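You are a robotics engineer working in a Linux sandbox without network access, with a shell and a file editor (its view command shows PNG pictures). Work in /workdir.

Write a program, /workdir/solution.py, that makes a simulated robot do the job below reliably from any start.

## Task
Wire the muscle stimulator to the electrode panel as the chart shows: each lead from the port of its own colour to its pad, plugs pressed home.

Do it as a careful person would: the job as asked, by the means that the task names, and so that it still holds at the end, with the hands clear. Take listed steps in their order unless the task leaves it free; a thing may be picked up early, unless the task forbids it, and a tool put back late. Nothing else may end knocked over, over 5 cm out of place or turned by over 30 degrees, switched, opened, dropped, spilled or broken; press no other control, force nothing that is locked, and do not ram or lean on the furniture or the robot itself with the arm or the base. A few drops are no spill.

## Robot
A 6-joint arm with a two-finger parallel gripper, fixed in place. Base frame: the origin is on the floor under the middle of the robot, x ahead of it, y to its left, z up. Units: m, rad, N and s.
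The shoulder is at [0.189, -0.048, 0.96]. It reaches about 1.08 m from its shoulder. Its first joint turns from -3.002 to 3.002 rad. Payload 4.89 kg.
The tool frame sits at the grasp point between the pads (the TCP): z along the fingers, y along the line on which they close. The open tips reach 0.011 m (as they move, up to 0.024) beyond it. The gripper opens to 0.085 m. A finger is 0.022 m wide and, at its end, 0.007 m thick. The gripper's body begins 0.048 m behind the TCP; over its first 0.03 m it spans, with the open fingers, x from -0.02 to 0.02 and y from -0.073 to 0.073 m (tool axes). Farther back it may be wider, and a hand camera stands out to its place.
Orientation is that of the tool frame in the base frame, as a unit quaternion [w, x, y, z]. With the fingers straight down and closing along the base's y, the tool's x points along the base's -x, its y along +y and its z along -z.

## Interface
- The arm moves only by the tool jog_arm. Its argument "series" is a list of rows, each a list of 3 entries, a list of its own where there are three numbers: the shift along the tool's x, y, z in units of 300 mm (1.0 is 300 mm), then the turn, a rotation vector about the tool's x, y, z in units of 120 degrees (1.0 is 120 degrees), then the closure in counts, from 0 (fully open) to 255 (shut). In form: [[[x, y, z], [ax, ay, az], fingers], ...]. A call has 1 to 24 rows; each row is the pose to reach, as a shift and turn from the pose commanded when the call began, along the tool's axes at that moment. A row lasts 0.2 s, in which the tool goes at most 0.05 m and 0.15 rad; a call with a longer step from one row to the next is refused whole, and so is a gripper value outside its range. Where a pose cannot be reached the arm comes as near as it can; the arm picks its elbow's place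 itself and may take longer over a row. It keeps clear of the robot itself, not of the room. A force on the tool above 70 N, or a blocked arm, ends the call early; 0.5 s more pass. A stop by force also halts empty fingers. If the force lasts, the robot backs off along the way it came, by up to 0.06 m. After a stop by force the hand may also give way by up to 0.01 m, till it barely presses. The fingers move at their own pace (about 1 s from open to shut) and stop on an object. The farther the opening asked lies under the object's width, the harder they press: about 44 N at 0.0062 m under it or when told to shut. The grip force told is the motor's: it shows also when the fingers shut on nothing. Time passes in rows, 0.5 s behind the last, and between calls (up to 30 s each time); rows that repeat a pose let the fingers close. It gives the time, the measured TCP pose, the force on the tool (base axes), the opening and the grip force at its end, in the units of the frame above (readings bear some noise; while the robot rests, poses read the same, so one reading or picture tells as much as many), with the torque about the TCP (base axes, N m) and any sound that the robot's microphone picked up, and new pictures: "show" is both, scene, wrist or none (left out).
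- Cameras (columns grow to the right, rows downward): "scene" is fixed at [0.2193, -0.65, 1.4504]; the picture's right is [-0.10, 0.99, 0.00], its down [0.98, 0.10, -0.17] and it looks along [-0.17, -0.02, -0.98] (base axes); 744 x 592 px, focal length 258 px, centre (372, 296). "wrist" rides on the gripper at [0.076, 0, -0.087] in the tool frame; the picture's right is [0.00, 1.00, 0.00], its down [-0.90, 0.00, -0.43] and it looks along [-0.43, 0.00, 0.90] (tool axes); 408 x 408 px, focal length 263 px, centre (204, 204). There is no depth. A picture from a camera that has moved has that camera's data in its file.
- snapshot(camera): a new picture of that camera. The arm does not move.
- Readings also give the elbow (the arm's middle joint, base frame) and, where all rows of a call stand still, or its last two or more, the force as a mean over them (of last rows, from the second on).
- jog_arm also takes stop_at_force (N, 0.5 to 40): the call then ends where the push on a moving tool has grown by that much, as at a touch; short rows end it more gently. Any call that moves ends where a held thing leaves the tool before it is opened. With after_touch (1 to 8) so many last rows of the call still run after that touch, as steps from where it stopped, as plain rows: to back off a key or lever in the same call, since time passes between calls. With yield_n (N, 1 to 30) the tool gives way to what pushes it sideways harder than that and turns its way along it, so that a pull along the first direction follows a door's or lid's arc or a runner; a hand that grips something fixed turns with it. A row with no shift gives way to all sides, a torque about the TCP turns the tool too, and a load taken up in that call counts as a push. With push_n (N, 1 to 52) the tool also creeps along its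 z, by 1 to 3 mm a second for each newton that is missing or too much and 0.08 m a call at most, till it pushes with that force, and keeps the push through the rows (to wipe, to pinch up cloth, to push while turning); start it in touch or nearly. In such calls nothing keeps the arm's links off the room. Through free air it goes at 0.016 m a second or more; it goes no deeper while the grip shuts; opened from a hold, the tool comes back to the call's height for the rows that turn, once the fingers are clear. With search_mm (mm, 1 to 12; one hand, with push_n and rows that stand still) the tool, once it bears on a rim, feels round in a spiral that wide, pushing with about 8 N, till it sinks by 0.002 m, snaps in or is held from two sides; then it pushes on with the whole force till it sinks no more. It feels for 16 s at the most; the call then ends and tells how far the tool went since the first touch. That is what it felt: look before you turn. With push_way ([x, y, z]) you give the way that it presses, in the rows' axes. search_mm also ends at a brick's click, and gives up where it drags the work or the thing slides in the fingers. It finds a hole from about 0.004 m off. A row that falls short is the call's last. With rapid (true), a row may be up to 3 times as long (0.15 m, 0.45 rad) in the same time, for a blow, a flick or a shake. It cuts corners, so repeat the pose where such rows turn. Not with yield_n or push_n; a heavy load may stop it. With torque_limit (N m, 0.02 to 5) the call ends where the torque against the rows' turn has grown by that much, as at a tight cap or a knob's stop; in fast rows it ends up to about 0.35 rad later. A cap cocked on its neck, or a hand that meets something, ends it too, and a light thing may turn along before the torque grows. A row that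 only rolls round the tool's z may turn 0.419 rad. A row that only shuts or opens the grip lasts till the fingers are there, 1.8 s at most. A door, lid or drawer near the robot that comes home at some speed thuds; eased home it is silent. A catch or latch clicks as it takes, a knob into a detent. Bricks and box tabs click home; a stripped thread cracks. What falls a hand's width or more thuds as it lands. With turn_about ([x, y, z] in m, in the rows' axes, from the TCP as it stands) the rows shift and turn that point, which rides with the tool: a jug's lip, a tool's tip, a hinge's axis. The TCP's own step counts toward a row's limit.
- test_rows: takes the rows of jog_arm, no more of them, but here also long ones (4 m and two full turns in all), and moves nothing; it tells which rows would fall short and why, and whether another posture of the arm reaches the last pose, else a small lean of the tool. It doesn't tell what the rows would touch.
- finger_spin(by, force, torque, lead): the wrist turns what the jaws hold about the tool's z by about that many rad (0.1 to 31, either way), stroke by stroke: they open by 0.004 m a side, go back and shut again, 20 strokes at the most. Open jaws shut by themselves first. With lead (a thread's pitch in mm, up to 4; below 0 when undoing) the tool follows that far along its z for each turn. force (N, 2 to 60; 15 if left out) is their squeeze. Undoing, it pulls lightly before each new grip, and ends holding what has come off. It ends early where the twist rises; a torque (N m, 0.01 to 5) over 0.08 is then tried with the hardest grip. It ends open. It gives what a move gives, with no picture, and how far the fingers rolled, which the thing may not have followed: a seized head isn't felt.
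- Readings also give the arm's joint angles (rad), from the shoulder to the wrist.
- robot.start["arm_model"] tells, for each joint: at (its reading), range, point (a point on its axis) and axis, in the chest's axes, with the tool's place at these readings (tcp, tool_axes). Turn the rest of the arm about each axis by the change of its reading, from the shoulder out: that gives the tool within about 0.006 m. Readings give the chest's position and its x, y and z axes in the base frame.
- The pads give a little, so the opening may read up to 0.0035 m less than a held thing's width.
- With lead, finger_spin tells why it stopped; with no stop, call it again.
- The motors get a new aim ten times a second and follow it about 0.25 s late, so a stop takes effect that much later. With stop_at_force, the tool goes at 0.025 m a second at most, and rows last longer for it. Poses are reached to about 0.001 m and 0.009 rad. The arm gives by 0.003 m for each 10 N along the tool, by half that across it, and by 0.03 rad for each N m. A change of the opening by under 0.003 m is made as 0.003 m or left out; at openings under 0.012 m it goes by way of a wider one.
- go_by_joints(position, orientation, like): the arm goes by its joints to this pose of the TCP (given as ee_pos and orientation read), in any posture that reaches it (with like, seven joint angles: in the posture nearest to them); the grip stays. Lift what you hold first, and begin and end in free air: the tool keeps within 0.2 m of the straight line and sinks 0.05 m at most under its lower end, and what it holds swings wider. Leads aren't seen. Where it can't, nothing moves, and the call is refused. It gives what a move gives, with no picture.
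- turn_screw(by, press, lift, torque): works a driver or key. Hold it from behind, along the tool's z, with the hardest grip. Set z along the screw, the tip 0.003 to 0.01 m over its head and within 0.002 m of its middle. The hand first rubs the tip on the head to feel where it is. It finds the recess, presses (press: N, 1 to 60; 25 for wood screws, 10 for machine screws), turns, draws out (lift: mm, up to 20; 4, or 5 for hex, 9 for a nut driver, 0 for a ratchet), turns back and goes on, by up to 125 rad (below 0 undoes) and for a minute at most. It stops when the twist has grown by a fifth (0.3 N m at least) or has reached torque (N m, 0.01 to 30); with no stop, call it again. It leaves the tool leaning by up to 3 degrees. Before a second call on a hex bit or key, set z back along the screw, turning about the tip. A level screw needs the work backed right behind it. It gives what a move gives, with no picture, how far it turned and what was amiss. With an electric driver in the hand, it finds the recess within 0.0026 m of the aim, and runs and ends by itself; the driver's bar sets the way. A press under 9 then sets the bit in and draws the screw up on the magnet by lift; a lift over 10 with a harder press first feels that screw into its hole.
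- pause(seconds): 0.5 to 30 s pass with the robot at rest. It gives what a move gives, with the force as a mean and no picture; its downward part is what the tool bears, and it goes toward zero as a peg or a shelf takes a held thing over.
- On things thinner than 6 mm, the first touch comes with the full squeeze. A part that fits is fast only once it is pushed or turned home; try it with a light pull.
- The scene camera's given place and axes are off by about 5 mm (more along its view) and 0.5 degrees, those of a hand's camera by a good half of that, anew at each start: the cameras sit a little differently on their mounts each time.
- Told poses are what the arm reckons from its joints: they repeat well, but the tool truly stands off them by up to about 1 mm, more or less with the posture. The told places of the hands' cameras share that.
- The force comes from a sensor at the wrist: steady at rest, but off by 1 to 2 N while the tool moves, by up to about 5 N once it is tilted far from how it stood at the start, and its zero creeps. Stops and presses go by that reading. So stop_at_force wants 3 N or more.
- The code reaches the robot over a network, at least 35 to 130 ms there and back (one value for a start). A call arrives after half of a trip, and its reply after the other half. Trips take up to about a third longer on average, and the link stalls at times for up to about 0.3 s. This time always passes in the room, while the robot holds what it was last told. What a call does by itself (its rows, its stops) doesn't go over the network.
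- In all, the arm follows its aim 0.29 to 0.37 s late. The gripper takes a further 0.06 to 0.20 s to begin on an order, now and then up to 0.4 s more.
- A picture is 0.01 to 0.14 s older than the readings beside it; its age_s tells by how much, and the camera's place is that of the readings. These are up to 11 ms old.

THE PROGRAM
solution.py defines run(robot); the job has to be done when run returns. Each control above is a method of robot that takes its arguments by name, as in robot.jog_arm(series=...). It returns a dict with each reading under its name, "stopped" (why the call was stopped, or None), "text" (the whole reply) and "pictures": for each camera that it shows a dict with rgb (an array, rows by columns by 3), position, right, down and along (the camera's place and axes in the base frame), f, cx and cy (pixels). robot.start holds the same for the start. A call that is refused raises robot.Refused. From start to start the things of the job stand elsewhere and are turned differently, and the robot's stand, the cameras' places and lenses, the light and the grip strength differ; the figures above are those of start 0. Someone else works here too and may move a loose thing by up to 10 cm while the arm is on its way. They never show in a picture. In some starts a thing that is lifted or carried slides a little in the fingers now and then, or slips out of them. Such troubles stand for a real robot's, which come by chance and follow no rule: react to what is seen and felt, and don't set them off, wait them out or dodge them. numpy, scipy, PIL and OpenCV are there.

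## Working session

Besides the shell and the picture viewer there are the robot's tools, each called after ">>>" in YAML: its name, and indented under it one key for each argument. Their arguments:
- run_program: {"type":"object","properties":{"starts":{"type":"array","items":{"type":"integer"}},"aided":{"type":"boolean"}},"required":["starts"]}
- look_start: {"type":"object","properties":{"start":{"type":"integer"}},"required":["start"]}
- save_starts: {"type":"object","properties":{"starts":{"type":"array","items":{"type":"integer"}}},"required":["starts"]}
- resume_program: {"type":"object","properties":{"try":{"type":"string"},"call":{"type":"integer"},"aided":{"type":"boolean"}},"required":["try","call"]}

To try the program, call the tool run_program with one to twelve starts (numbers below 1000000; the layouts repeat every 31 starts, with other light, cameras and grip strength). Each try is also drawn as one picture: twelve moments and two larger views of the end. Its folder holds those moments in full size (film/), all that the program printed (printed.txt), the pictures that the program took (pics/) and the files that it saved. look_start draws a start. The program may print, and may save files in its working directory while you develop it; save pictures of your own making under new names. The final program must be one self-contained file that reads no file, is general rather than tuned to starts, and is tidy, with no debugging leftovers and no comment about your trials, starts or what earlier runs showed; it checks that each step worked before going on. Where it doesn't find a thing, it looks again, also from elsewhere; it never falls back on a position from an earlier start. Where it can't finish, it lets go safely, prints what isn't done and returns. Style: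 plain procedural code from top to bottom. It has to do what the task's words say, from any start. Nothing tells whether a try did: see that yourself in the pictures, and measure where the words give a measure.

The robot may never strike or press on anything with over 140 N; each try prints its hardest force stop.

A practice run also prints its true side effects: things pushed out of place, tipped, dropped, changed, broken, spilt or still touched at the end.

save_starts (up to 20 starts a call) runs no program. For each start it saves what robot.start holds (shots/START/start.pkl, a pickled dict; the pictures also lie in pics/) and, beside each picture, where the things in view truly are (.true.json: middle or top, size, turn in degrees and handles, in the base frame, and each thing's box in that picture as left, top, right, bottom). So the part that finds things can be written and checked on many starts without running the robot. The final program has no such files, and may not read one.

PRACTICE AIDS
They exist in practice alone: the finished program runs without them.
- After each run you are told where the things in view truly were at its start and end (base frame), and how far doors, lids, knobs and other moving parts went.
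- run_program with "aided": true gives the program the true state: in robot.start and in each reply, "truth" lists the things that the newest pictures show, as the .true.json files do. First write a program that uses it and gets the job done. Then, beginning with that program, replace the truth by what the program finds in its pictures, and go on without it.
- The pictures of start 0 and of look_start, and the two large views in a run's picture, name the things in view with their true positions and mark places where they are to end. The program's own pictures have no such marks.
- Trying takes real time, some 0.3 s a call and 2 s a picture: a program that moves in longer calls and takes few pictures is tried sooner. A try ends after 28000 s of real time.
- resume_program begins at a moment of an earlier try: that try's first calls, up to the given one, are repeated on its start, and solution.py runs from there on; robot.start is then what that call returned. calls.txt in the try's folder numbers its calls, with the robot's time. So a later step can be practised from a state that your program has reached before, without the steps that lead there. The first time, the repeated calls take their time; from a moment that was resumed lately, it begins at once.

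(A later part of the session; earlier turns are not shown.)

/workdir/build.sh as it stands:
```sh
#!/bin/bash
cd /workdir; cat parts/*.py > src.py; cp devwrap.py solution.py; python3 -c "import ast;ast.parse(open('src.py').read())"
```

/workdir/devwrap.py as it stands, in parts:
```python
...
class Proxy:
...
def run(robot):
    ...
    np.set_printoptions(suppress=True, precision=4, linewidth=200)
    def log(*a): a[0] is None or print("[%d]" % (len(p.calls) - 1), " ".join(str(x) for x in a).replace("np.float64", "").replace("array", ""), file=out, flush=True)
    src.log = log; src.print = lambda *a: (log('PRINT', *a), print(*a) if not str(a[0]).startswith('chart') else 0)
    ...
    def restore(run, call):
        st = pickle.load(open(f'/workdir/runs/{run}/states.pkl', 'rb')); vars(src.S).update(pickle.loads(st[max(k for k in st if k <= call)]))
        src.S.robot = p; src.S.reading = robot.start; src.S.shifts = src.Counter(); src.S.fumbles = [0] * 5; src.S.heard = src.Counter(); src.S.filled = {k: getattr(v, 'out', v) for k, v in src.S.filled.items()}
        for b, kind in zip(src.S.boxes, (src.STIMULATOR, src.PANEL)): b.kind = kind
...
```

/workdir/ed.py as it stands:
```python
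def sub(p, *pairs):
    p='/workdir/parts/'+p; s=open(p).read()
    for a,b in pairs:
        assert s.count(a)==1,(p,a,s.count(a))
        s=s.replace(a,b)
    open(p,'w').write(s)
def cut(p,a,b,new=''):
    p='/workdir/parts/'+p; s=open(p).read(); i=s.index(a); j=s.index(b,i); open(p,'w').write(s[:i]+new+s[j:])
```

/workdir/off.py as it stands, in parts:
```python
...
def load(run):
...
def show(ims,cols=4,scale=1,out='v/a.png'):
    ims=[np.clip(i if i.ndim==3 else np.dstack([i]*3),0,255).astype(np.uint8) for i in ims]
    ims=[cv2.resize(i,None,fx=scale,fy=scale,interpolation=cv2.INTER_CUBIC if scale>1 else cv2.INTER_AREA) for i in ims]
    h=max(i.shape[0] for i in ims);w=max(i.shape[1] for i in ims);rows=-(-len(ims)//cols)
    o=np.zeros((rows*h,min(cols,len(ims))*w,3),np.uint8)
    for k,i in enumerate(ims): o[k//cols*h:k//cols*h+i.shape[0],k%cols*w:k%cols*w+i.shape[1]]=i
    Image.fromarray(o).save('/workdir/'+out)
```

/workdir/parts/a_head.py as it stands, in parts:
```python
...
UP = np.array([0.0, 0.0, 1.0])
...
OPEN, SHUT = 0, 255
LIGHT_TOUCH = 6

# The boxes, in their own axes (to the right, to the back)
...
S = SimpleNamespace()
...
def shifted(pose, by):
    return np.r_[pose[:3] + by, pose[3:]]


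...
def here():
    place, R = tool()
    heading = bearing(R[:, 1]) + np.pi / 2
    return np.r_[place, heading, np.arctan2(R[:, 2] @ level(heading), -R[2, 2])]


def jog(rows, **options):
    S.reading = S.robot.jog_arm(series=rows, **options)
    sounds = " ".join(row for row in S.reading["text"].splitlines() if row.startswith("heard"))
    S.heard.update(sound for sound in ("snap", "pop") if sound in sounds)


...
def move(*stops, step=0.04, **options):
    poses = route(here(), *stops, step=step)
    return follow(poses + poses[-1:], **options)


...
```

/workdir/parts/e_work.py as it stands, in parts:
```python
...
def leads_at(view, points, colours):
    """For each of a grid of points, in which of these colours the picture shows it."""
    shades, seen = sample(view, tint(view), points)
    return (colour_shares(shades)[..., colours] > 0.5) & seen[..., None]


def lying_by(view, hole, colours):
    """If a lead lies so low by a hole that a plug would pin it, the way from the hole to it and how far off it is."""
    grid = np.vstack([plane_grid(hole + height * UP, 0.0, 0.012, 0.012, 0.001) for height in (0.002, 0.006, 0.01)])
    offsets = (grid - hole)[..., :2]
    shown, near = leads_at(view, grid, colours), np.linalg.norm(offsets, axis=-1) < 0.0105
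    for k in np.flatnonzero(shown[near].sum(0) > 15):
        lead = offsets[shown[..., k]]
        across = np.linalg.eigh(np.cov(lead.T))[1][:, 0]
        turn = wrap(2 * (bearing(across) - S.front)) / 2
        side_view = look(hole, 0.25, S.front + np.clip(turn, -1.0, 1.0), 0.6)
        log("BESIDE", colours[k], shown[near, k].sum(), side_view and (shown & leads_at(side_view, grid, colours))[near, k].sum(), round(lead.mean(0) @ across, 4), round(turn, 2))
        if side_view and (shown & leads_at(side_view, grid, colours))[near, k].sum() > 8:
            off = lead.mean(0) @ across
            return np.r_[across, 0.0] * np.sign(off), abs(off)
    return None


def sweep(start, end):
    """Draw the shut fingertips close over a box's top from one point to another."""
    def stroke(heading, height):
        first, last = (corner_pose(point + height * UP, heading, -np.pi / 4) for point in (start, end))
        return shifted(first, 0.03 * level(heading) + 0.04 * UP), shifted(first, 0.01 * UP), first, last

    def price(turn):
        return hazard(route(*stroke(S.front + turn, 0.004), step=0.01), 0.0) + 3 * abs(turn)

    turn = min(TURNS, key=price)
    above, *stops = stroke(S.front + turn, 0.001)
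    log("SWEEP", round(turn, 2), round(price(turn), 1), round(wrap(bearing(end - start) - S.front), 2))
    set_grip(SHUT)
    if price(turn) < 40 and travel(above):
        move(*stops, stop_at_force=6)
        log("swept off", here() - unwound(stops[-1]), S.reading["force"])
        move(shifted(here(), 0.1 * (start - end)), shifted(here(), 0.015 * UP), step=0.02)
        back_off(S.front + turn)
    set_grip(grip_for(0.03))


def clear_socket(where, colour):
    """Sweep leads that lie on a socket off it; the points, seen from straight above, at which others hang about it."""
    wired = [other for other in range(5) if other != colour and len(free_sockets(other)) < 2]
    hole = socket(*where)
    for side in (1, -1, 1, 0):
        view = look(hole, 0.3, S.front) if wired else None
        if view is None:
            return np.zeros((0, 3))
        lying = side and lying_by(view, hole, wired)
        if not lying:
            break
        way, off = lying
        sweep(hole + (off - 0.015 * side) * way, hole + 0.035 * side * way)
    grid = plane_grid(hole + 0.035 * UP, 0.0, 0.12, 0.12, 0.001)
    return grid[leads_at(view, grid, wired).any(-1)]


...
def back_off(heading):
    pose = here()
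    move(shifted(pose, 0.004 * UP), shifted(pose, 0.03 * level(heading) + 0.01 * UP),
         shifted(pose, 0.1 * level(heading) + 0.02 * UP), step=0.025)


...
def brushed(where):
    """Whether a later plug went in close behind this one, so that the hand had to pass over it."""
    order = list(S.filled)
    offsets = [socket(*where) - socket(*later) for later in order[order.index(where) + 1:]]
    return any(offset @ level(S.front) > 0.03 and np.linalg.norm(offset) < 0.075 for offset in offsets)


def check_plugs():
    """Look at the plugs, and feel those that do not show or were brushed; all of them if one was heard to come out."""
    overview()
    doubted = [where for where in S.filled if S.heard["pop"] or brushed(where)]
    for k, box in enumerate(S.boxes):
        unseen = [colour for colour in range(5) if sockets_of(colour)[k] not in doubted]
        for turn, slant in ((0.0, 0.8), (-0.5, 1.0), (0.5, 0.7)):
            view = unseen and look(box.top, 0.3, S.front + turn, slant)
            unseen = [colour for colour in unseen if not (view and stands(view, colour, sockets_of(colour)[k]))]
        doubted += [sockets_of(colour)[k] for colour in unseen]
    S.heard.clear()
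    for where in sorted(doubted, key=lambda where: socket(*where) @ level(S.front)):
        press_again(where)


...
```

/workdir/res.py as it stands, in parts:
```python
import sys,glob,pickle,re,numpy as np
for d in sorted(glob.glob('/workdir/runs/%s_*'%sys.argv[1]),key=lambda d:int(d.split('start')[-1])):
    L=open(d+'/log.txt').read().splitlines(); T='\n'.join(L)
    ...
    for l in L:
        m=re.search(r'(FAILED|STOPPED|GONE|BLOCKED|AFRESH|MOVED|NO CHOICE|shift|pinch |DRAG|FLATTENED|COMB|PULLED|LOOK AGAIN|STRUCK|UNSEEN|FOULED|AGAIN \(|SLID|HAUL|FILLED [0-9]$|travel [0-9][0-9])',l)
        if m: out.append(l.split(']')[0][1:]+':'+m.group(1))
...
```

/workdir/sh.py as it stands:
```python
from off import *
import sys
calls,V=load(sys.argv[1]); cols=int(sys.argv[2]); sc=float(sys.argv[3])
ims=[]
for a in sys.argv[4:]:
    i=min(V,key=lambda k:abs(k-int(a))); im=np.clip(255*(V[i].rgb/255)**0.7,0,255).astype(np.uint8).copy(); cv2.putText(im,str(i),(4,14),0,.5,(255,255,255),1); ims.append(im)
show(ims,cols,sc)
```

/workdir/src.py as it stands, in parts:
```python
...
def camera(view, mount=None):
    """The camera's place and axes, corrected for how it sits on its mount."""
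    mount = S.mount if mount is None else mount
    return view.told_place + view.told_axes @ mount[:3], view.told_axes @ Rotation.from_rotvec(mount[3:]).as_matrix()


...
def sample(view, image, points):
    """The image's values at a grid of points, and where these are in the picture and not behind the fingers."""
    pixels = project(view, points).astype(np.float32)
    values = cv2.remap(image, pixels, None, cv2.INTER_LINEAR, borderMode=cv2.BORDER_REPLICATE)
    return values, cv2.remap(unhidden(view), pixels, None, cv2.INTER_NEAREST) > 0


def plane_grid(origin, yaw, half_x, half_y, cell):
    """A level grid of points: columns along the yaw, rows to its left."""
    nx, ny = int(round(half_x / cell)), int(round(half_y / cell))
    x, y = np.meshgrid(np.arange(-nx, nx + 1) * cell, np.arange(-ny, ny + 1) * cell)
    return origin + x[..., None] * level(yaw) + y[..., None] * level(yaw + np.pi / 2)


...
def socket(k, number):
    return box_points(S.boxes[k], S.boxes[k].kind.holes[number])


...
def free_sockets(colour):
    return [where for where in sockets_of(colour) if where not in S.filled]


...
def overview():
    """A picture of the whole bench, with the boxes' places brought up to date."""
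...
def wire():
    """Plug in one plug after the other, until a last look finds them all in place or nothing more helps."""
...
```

```bash
cd /workdir && cut -c1-170 runs/054_start133/log.txt | tail -n +51; python3 - <<'EOF'
import pickle,numpy as np
calls=pickle.load(open('/workdir/runs/054_start133/calls.pkl','rb')); last={}
for i,(n,k,r) in enumerate(calls):
    o=[]
    for t in r.get('truth') or []:
        key=(t['name'],t['centre'][0]>0.55)
        if t['name'] in('yellow plug','yellow lead','back electrode panel'):
            v=(t['centre'],t.get('tilt'))
            if key not in last or np.linalg.norm(np.subtract(last[key][0],v[0]))>0.0015: o.append((t['name'],v)); last[key]=v
    if o: print(i,n,r.get('ee_pos'),r.get('force'),o)
EOF
python3 sh.py 054_start133 3 1.1 7 10 18 20 33 86 88 96 135
```

```text
[110] hover [-0.0008  0.0003  0.    ] slide 0.001 0.19 [-0.0037  0.      0.0235]
[112] swept [ 0.0007 -0.0005 -0.0009 -0.0054 -0.0003] [1.7, -0.3, 1.0] None
[114] probe 0 0 0.0058 [0.7, 3.2, 12.4]
[115] pushed 0.001 True [-0.8, 4.4, 22.4] 0.0136
[120] touch 0.0005 0.0092 [2.3, 0.3, 2.6]
[122] loaded 0.0001 [-0.7, 4.4, 30.6] 0.0076
[123] home 0.0006 [1.5, 1.7, 5.9] 0.0076
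[128] box 0 (0.73, ([0., 0., 0.]), (-0.0), [])
[128] box 1 (0.74, ([0.   , 0.002, 0.   ]), (-0.0), [])
[130] check (0, 0) 0.64 0.36
[130] check (0, 1) 0.64 0.36
[130] check (0, 2) 0.62 0.38
[130] check (0, 3) 0.64 0.36
[130] check (0, 4) 0.59 0.15
[132] check (1, 3) 0.71 0.29
[132] check (1, 2) 0.64 0.36
[132] check (1, 0) 0.82 0.18
[132] check (1, 4) 0.79 0.21
[132] check (1, 1) 0.8 0.2
[135] box 0 (0.73, ([-0.0001,  0.002 ,  0.    ]), (-0.015), [])
[135] box 1 (0.75, ([0.   , 0.002, 0.   ]), (-0.0), [])
[135] FILLED 10
[135] real time 607 cpu 11
0 start [0.7226, -0.4319, 0.856] [2.2, -0.4, 0.1] [('yellow lead', ([0.505, -0.564, 0.806], None)), ('yellow plug', ([0.638, -0.547, 0.799], 0)), ('yellow plug', ([0.438, -0.612, 0.786], 1))]
4 jog_arm [0.3671, -0.5123, 0.9757] [0.4, -0.3, 0.5] [('back electrode panel', ([0.364, -0.575, 0.756], 0))]
13 jog_arm [0.4135, -0.5229, 0.7982] [3.0, -0.8, 1.0] [('yellow lead', ([0.49, -0.557, 0.805], None))]
14 jog_arm [0.4133, -0.5225, 0.8132] [2.4, -0.4, 0.4] [('yellow lead', ([0.49, -0.557, 0.81], None))]
15 jog_arm [0.4124, -0.4248, 0.8333] [8.6, -10.0, 1.5] [('yellow lead', ([0.481, -0.5, 0.818], None)), ('yellow plug', ([0.634, -0.547, 0.8], 13)), ('yellow plug', ([0.44, -0.595, 0.788], 18)), ('back electrode panel', ([0.365, -0.568, 0.756], 0))]
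16 jog_arm [0.4146, -0.4274, 0.8349] [7.6, -7.7, 1.4] [('yellow lead', ([0.479, -0.502, 0.819], None))]
17 jog_arm [0.4412, -0.605, 0.9634] [0.4, -0.1, 0.3] [('yellow lead', ([0.496, -0.53, 0.802], None)), ('yellow plug', ([0.637, -0.547, 0.801], 2)), ('yellow plug', ([0.442, -0.601, 0.789], 0))]
35 jog_arm [0.4425, -0.5312, 0.8125] [2.2, 0.6, 0.6] [('yellow lead', ([0.497, -0.539, 0.799], None))]
48 jog_arm [0.4424, -0.5383, 0.8141] [2.0, 0.1, 0.4] [('yellow lead', ([0.496, -0.541, 0.799], None))]
63 jog_arm [0.4426, -0.5235, 0.8144] [2.0, -0.5, 0.9] [('yellow lead', ([0.495, -0.54, 0.8], None))]
66 jog_arm [0.4422, -0.5405, 0.815] [1.9, 0.8, 0.7] [('yellow lead', ([0.494, -0.542, 0.799], None))]
69 jog_arm [0.4426, -0.5406, 0.8349] [2.0, 0.3, -0.1] [('yellow lead', ([0.495, -0.54, 0.801], None))]
91 jog_arm [0.4219, -0.5602, 0.7978] [2.4, 0.6, 1.1] [('yellow lead', ([0.489, -0.55, 0.8], None))]
106 jog_arm [0.3803, -0.4491, 0.7661] [3.3, 0.4, 0.2] [('yellow lead', ([0.489, -0.55, 0.802], None))]
```

View /workdir/v/a.png

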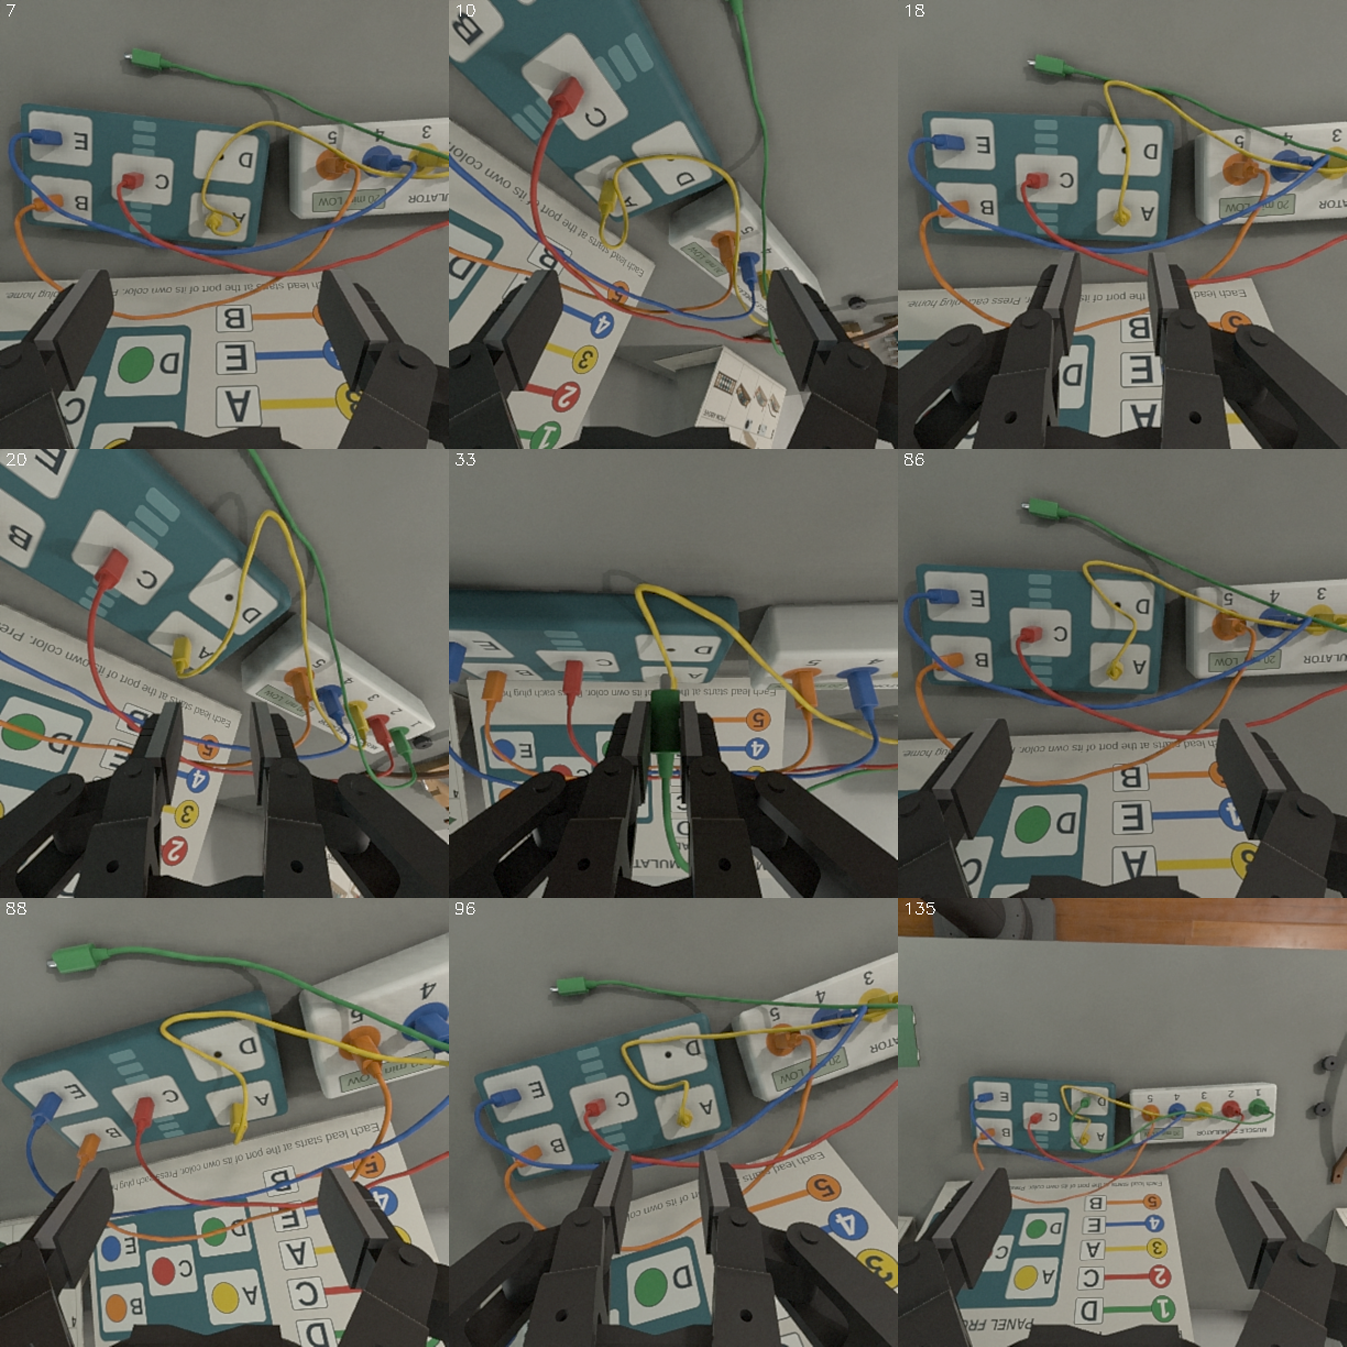

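```bash
cd /workdir && cat > tg.py <<'EOF'
import sys,glob,pickle,re,os,numpy as np
A=[]
for a in sys.argv[1:]:
  for d in sorted(glob.glob('/workdir/runs/%s*'%a)):
    calls=pickle.load(open(d+'/calls.pkl','rb')); o=[]; prev=None
    for i,(n,k,r) in enumerate(calls):
        if n!='jog_arm': continue
        f=np.hypot(*r['force'][:2]); L=np.linalg.norm(k['series'][-1][0])*0.3
        if 'push_n' not in k and L>0.03:
            A.append(f)
            if f>5.5: o.append((i,round(f,1),round(L,2),r['finger_gap'],round(r['ee_pos'][2],2),'S' if r['stopped'] else ''))
    if o: print(d.split('/')[-1],o[:8],len(o))
print(len(A),np.percentile(A,[50,90,99,99.9,100]))
EOF
python3 tg.py 04[0-8] 053 054 | sed 's/np.float64//g'
```

```text
042_start129 [(562, (8.9), (0.08), 0.0025, 0.8, '')] 1
042_start172 [(813, (7.4), (0.11), 0.0135, 0.89, ''), (868, (9.3), (0.11), 0.0015, 0.81, '')] 2
054_start133 [(15, (13.2), (0.1), 0.0, 0.83, '')] 1
8043 [ 1.1         2.37697286  3.84106105  4.82928611 13.18938968]
```

```bash
cd /workdir && sed -i 's/S\.heard/S.events/g' parts/*.py && sed -i 's/src.S.heard/src.S.events/' devwrap.py && python3 - <<'EOF'
from ed import *
sub('a_head.py',('''    S.events.update(sound for sound in ("snap", "pop") if sound in sounds)
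''','''    S.events.update(sound for sound in ("snap", "pop") if sound in sounds)
    if not options and np.hypot(*S.reading["force"][:2]) > TUG and np.linalg.norm(rows[-1][0]) > 0.1:
        log("TUG", S.reading["force"])
        S.events["tug"] += 1
'''),
('LIGHT_TOUCH = 6\n','LIGHT_TOUCH, TUG = 6, 6.5\n'),
('''def jog(rows, **options):
''','''def jog(rows, **options):
    """Run the rows, and count the sounds of plugs and whether a lead tugs at the hand after a free move."""
'''))
sub('e_work.py',('''all of them if one was heard to come out."""''','''all of them after a pop or a tug."""'''),
('if S.events["pop"] or brushed(where)]','if S.events["pop"] or S.events["tug"] or brushed(where)]'),
('''        move(shifted(here(), 0.1 * (start - end)), shifted(here(), 0.015 * UP), step=0.02)
        back_off(S.front + turn)
''','''        move(*stops[1::-1], above, step=0.015)
'''),
('''from one point to another."""''','''from one point to another, and leave the way they came."""'''))
EOF
./build.sh; awk 'length>120' parts/*.py | grep -v 'log('; grep -n 'S.events' parts/*.py | cut -c1-140; python3 -c "
import pickle; print(pickle.loads(pickle.load(open('runs/053_start133/states.pkl','rb'))[380]).keys())"
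```

```text
parts/a_head.py:149:    S.events.update(sound for sound in ("snap", "pop") if sound in sounds)
parts/a_head.py:152:        S.events["tug"] += 1
parts/e_work.py:723:    spot, snaps = hole + S.habit[where[0]] * level(heading), S.events["snap"]
parts/e_work.py:727:        log("pushed", round(standing_out(hold, hole), 4), S.events["snap"] > snaps, S.reading["force"], S.reading["finge
parts/e_work.py:729:        if S.events["snap"] > snaps or held_sideways():
parts/e_work.py:733:            if out > NO_PLUG or S.events["snap"] > snaps:
parts/e_work.py:769:    doubted = [where for where in S.filled if S.events["pop"] or S.events["tug"] or brushed(where)]
parts/e_work.py:776:    S.events.clear()
parts/z_run.py:7:    S.tries, S.fumbles, S.shifts, S.events, S.missed = [0] * 5, [0] * 5, Counter(), Counter(), []
dict_keys(['grip', 'mount', 'joint_range', 'hands', 'filled', 'pads', 'habit', 'known_table', 'tries', 'fumbles', 'heard', 'missed', 'boxes', 'table', 'middle', 'front', 'palette'])
```

>>> resume_program:
  try: "053_start133"
  call: 380
  aided: true

```text
start 133: the program ran to its end; ended at 711 s after 55 calls; force stops 0; side effects: none; picture: runs/055_start133/film.png
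truly, at the start (base frame, m): blue lead middle [0.567, -0.355, 0.743]; blue plug middle [0.799, -0.363, 0.747], turned -160.0 degrees; blue plug middle [0.336, -0.347, 0.747], turned 157.0 degrees; yellow lead middle [0.43, -0.376, 0.743]; yellow plug middle [0.662, -0.379, 0.747], turned 159.0 degrees; yellow plug middle [0.199, -0.372, 0.747], turned 177.0 degrees; green lead middle [0.594, -0.437, 0.743]; green plug middle [0.822, -0.41, 0.747], turned -145.0 degrees; green plug middle [0.367, -0.455, 0.747], turned -118.0 degrees; orange lead middle [0.51, -0.452, 0.744]; orange plug middle [0.735, -0.432, 0.747], turned 121.0 degrees; orange plug middle [0.28, -0.445, 0.747], turned -143.0 degrees; red lead middle [0.5, -0.475, 0.743]; red plug middle [0.732, -0.475, 0.747], turned 149.0 degrees; red plug middle [0.268, -0.475, 0.747], turned 157.0 degrees; back electrode panel middle [0.364, -0.575, 0.756], turned 175.0 degrees
truly, at the end (base frame, m): blue lead middle [0.43, -0.587, 0.856]; blue plug middle [0.594, -0.551, 0.799], turned -89.0 degrees; blue plug middle [0.28, -0.537, 0.786], turned 91.0 degrees; yellow lead middle [0.496, -0.559, 0.805]; yellow plug middle [0.638, -0.547, 0.799], turned -90.0 degrees; yellow plug middle [0.438, -0.612, 0.786], turned 137.0 degrees; green lead middle [0.578, -0.602, 0.85]; green plug middle [0.725, -0.54, 0.799], turned -89.0 degrees; green plug middle [0.443, -0.55, 0.786], turned 91.0 degrees; orange lead middle [0.417, -0.633, 0.852]; orange plug middle [0.55, -0.555, 0.799], turned -89.0 degrees; orange plug middle [0.274, -0.599, 0.786], turned 91.0 degrees; red lead middle [0.518, -0.602, 0.852]; red plug middle [0.682, -0.544, 0.799], turned -88.0 degrees; red plug middle [0.359, -0.575, 0.786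], turned 78.0 degrees; muscle stimulator middle [0.639, -0.555, 0.762], turned -175.0 degrees
truly, parts that move: green mailer left inner wall turns from 90 (shut) to 0 (open) degrees: 0 at the start, 0 to 0 on the way, 0 at the end
```

```bash
cd /workdir && cut -c1-170 runs/055_start133/log.txt | sed -n '6,$p' | grep -v -E 'check|travel'; grep -c . runs/055_start133/log.txt; python3 - <<'EOF'
from off import *
calls,V=load('055_start133'); print(list(V))
EOF
```

```text
[10] BESIDE 2 218 76 0.0013 0.95
[10] SWEEP -0.0 1.1 0.95
[13] swept off [-0.0001 -0.0004  0.0004  0.0059  0.0018] [2.9, -0.4, 0.6]
[21] refit [ 0.3661 -0.4576  0.7469] 2.97 -0.0 0.02 0.07 2
[24] refit [ 0.3664 -0.4578  0.7471] 2.97 0.0 0.01 0.09 3
[27] gap 0.0136 32.4 [2.9, 0.2, 0.1]
[27] seat [-0.0037 -0.      0.0249] 0.793
[28] approach 0.4 turn 0.0 run-up 0.0 2
[31] hover [ 0.    -0.001  0.   ] slide 0.0 0.17 [-0.0037  0.      0.0249]
[34] probe 0 0 0.0058 [0.6, 3.9, 12.7]
[35] pushed 0.0011 True [0.2, 4.6, 23.5] 0.0136
[40] touch 0.0006 0.0092 [1.9, 0.5, 1.8]
[42] loaded 0.0001 [-0.2, 4.7, 32.2] 0.0076
[43] home 0.0004 [1.4, -0.4, 6.8] 0.0076
[48] box 0 (0.75, ([0., 0., 0.]), (-0.0), [])
[48] box 1 (0.72, ([0., 0., 0.]), (-0.0), [])
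[55] box 0 (0.75, ([-0.0002,  0.002 ,  0.    ]), (-0.0), [])
[55] box 1 (0.72, ([0.0022, 0.0018, 0.    ]), (-0.0), [])
[55] FILLED 10
[55] real time 144 cpu 5
39
[3, 5, 7, 10, 17, 21, 24, 31, 48, 50, 52, 55]
```

```bash
cd /workdir && cat > exp_on.py <<'EOF'
restore("048_start163", 355); wire(); overview(); log("FILLED", len(S.filled))
EOF
```

```text
(no output)
```

>>> resume_program:
  try: "048_start163"
  call: 355
  aided: true

```text
start 163: the program ran to its end; ended at 646 s after 52 calls; force stops 0; side effects: none; picture: runs/056_start163/film.png
truly, at the start (base frame, m): blue lead middle [0.679, -0.326, 0.743]; blue plug middle [0.911, -0.316, 0.747], turned -155.0 degrees; blue plug middle [0.448, -0.336, 0.747], turned 161.0 degrees; yellow lead middle [0.575, -0.289, 0.743]; yellow plug middle [0.806, -0.304, 0.747], turned 156.0 degrees; yellow plug middle [0.344, -0.273, 0.747], turned 174.0 degrees; green lead middle [0.583, -0.358, 0.743]; green plug middle [0.815, -0.358, 0.747], turned -150.0 degrees; green plug middle [0.351, -0.358, 0.747], turned 167.0 degrees; orange lead middle [0.658, -0.376, 0.743]; orange plug middle [0.89, -0.381, 0.747], turned 159.0 degrees; orange plug middle [0.427, -0.371, 0.747], turned 177.0 degrees; red lead middle [0.673, -0.437, 0.743]; red plug middle [0.904, -0.464, 0.747], turned 165.0 degrees; red plug middle [0.443, -0.409, 0.747], turned 157.0 degrees
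truly, at the end (base frame, m): blue lead middle [0.526, -0.568, 0.858]; blue plug middle [0.69, -0.532, 0.799], turned -83.0 degrees; blue plug middle [0.367, -0.526, 0.786], turned 97.0 degrees; yellow lead middle [0.61, -0.525, 0.801]; yellow plug middle [0.733, -0.525, 0.799], turned -84.0 degrees; yellow plug middle [0.539, -0.559, 0.786], turned 76.0 degrees; green lead middle [0.656, -0.529, 0.842]; green plug middle [0.82, -0.511, 0.799], turned -83.0 degrees; green plug middle [0.528, -0.498, 0.786], turned 97.0 degrees; orange lead middle [0.526, -0.571, 0.803]; orange plug middle [0.647, -0.539, 0.799], turned -84.0 degrees; orange plug middle [0.377, -0.587, 0.786], turned -173.0 degrees; red lead middle [0.61, -0.552, 0.831]; red plug middle [0.777, -0.518, 0.799], turned -83.0 degrees; red plug middle [0.453, -0.542, 0.786], turned 86.0 degrees; muscle stimulator middle [0.735, -0.533, 0.762], turned -171.0 degrees
truly, parts that move: green mailer left inner wall turns from 90 (shut) to 0 (open) degrees: 0 at the start, 0 to 0 on the way, 0 at the end
```

```bash
cd /workdir && cut -c1-170 runs/056_start163/log.txt | sed -n '6,$p' | grep -v -E 'check|travel'; python3 sh.py 056_start163 3 1.1 7 9 11 17 19 21
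```

```text
[9] BESIDE 4 215 105 0.0053 0.08
[9] SWEEP -0.2 7.0 -3.06
[12] swept off [ 0.0003  0.0004 -0.0001 -0.0004 -0.0001] [-1.8, 0.1, -2.4]
[19] refit [ 0.4852 -0.3835  0.7469] 2.574 -0.0 -0.04 0.08 2
[22] refit [ 0.4849 -0.3836  0.747 ] 2.577 -0.0 -0.03 0.09 3
[25] gap 0.0135 42.4 [-0.4, 0.4, 2.5]
[25] seat [-0.0019  0.      0.0256] 0.962
[26] approach 0.2 turn 0.0 run-up 0.0 2
[28] hover [ 0.0002 -0.0003  0.    ] slide 0.0005 0.16 [-0.0019  0.      0.0256]
[31] probe 0 0 0.0004 [0.1, 0.7, 13.9]
[32] pushed 0.0002 True [0.0, -0.3, 23.7] 0.0135
[37] touch 0.0003 0.0088 [-1.3, -0.2, -2.5]
[39] loaded 0.0 [-4.9, 2.2, 29.0] 0.0073
[40] home 0.0003 [-2.0, -1.0, 6.5] 0.0073
[45] box 0 (0.69, ([-0.0003,  0.002 ,  0.    ]), (-0.0), [])
[45] box 1 (0.66, ([0., 0., 0.]), (-0.0), [])
[52] box 0 (0.69, ([-0.0003,  0.002 ,  0.    ]), (-0.0), [])
[52] box 1 (0.66, ([0., 0., 0.]), (-0.0), [])
[52] FILLED 10
[52] real time 183 cpu 4
```

View /workdir/v/a.png

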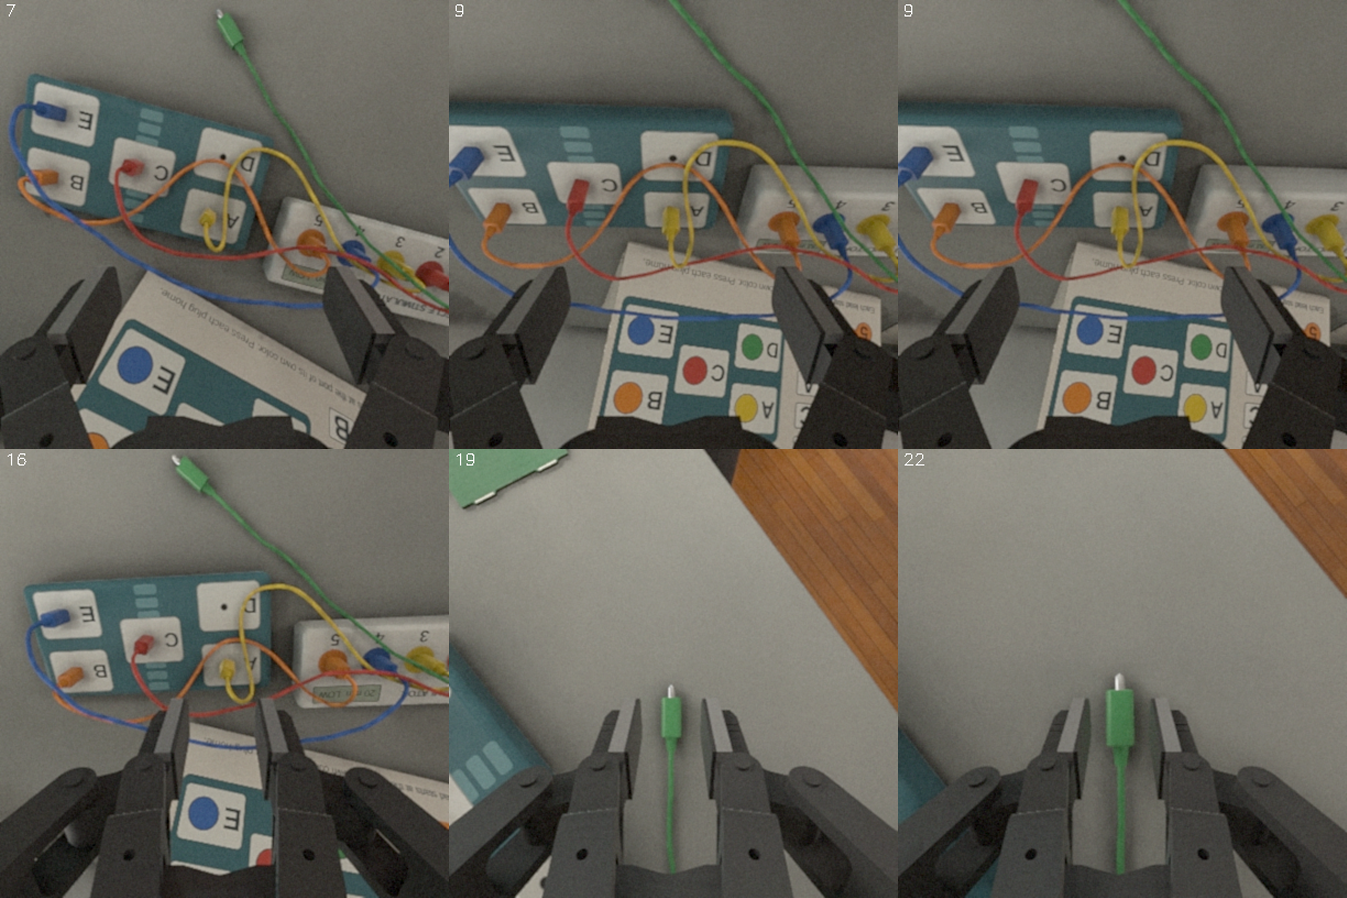

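```bash
cd /workdir && rm -f exp_on.py && python3 - <<'EOF'
from ed import *
sub('e_work.py',('hole + 0.035 * side * way','hole + 0.022 * side * way'))
EOF
./build.sh; cat > lb.py <<'EOF'
from off import *
import sys,re,os
ims=[];n=0
for a in sys.argv[1:]:
  for d in sorted(glob.glob('/workdir/runs/%s_*'%a)):
    run=d.split('/')[-1]; calls,V=load(run); st=pickle.load(open(d+'/states.pkl','rb'))
    for l in open(d+'/log.txt'):
        m=re.match(r'\[(\d+)\] CHOICE (\d) \((\d), (\d)\) \(',l)
        if not m: continue
        i,c,k,h=map(int,m.groups()); vars(S).update(pickle.loads(st[max(j for j in st if j<=i)]))
        hole=socket(k,h); wired=[o for o in range(5) if o!=c and len(free_sockets(o))<2]
        vs=[V[j] for j in V if i<j<i+8 and abs(np.linalg.norm(camera(V[j])[0]-hole)-0.3)<0.01]
        if not wired or not vs: continue
        v=vs[0]; n+=1
        grid = np.vstack([plane_grid(hole + height * UP, 0.0, 0.012, 0.012, 0.001) for height in (0.002, 0.006, 0.01)])
        near=np.linalg.norm((grid-hole)[...,:2],axis=-1)<0.0105
        cnt=leads_at(v,grid,wired)[near].sum(0)
        if cnt.max()>15:
            print(run,i,c,(k,h),wired[cnt.argmax()],cnt.max())
            g=plane_grid(hole,S.front+np.pi/2,0.04,0.04,0.0004)[::-1]; im=sample(v,v.rgb,g)[0]; im=np.ascontiguousarray(255*(im/255)**0.7).astype(np.uint8)
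            cv2.putText(im,'%s %d:%d'%(run[-3:],i,cnt.max()),(2,12),0,.45,(255,255,255),1); ims.append(im)
print(n,len(ims)); show(ims,7,1)
EOF
python3 lb.py 046 048 053
```

```text
046_start143 209 3 (0, 3) 2 217
046_start150 216 2 (1, 0) 1 248
046_start164 176 3 (0, 3) 2 220
048_start155 248 2 (0, 2) 4 138
048_start155 283 2 (1, 0) 1 231
048_start155 322 3 (0, 3) 1 196
048_start161 295 3 (0, 3) 1 146
048_start163 180 3 (0, 3) 2 131
048_start163 360 0 (1, 3) 4 213
053_start133 180 3 (0, 3) 2 23
053_start133 385 0 (1, 3) 2 218
053_start154 312 1 (1, 2) 3 149
053_start169 222 3 (0, 3) 2 18
053_start173 197 4 (0, 4) 2 206
053_start177 213 3 (0, 3) 2 19
053_start179 179 3 (0, 3) 2 26
283 16
```

View /workdir/v/a.png

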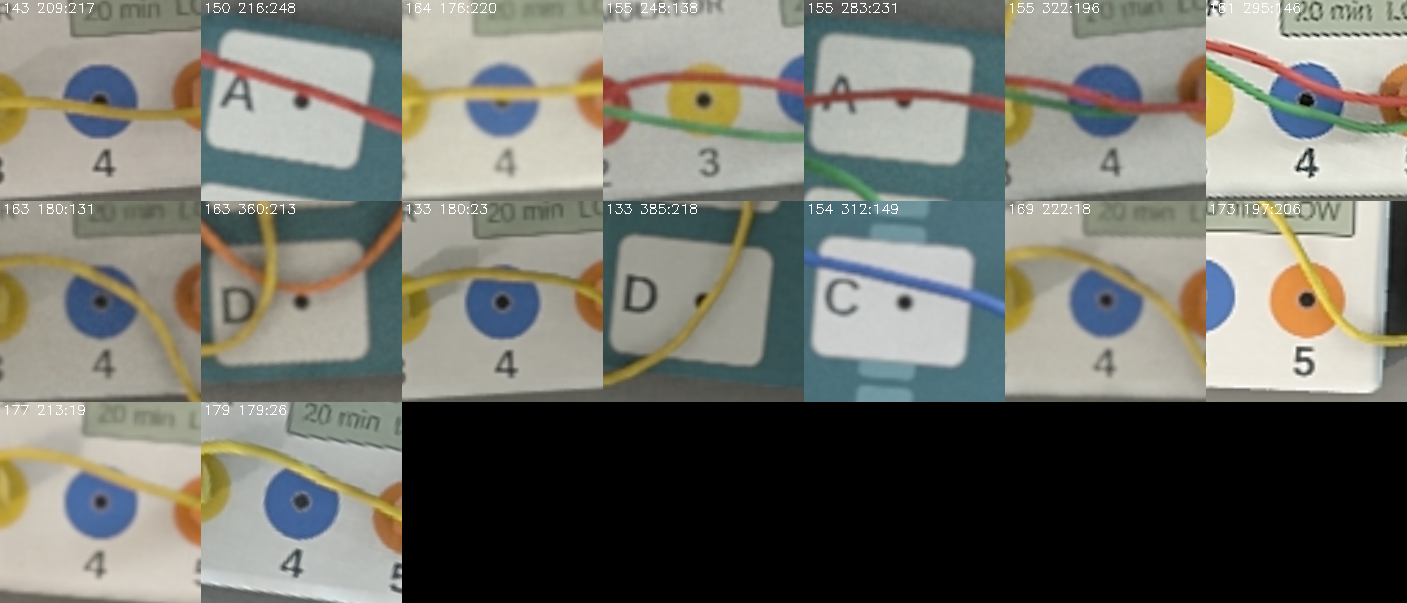

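```bash
cd /workdir && sed -i 's/shown\[near\].sum(0) > 15/shown[near].sum(0) > 30/' parts/e_work.py && sed -i 's/|travel \[0-9\]\[0-9\])/|travel [0-9][0-9]|BESIDE \\S+ \\S+ \\S+|SWEEP \\S+ \\S+|TUG)/' res.py && ./build.sh && grep -c BESIDE res.py; ls exp_on.py faults_on.py
```

```text
1
ls: cannot access 'exp_on.py': No such file or directory
ls: cannot access 'faults_on.py': No such file or directory
```

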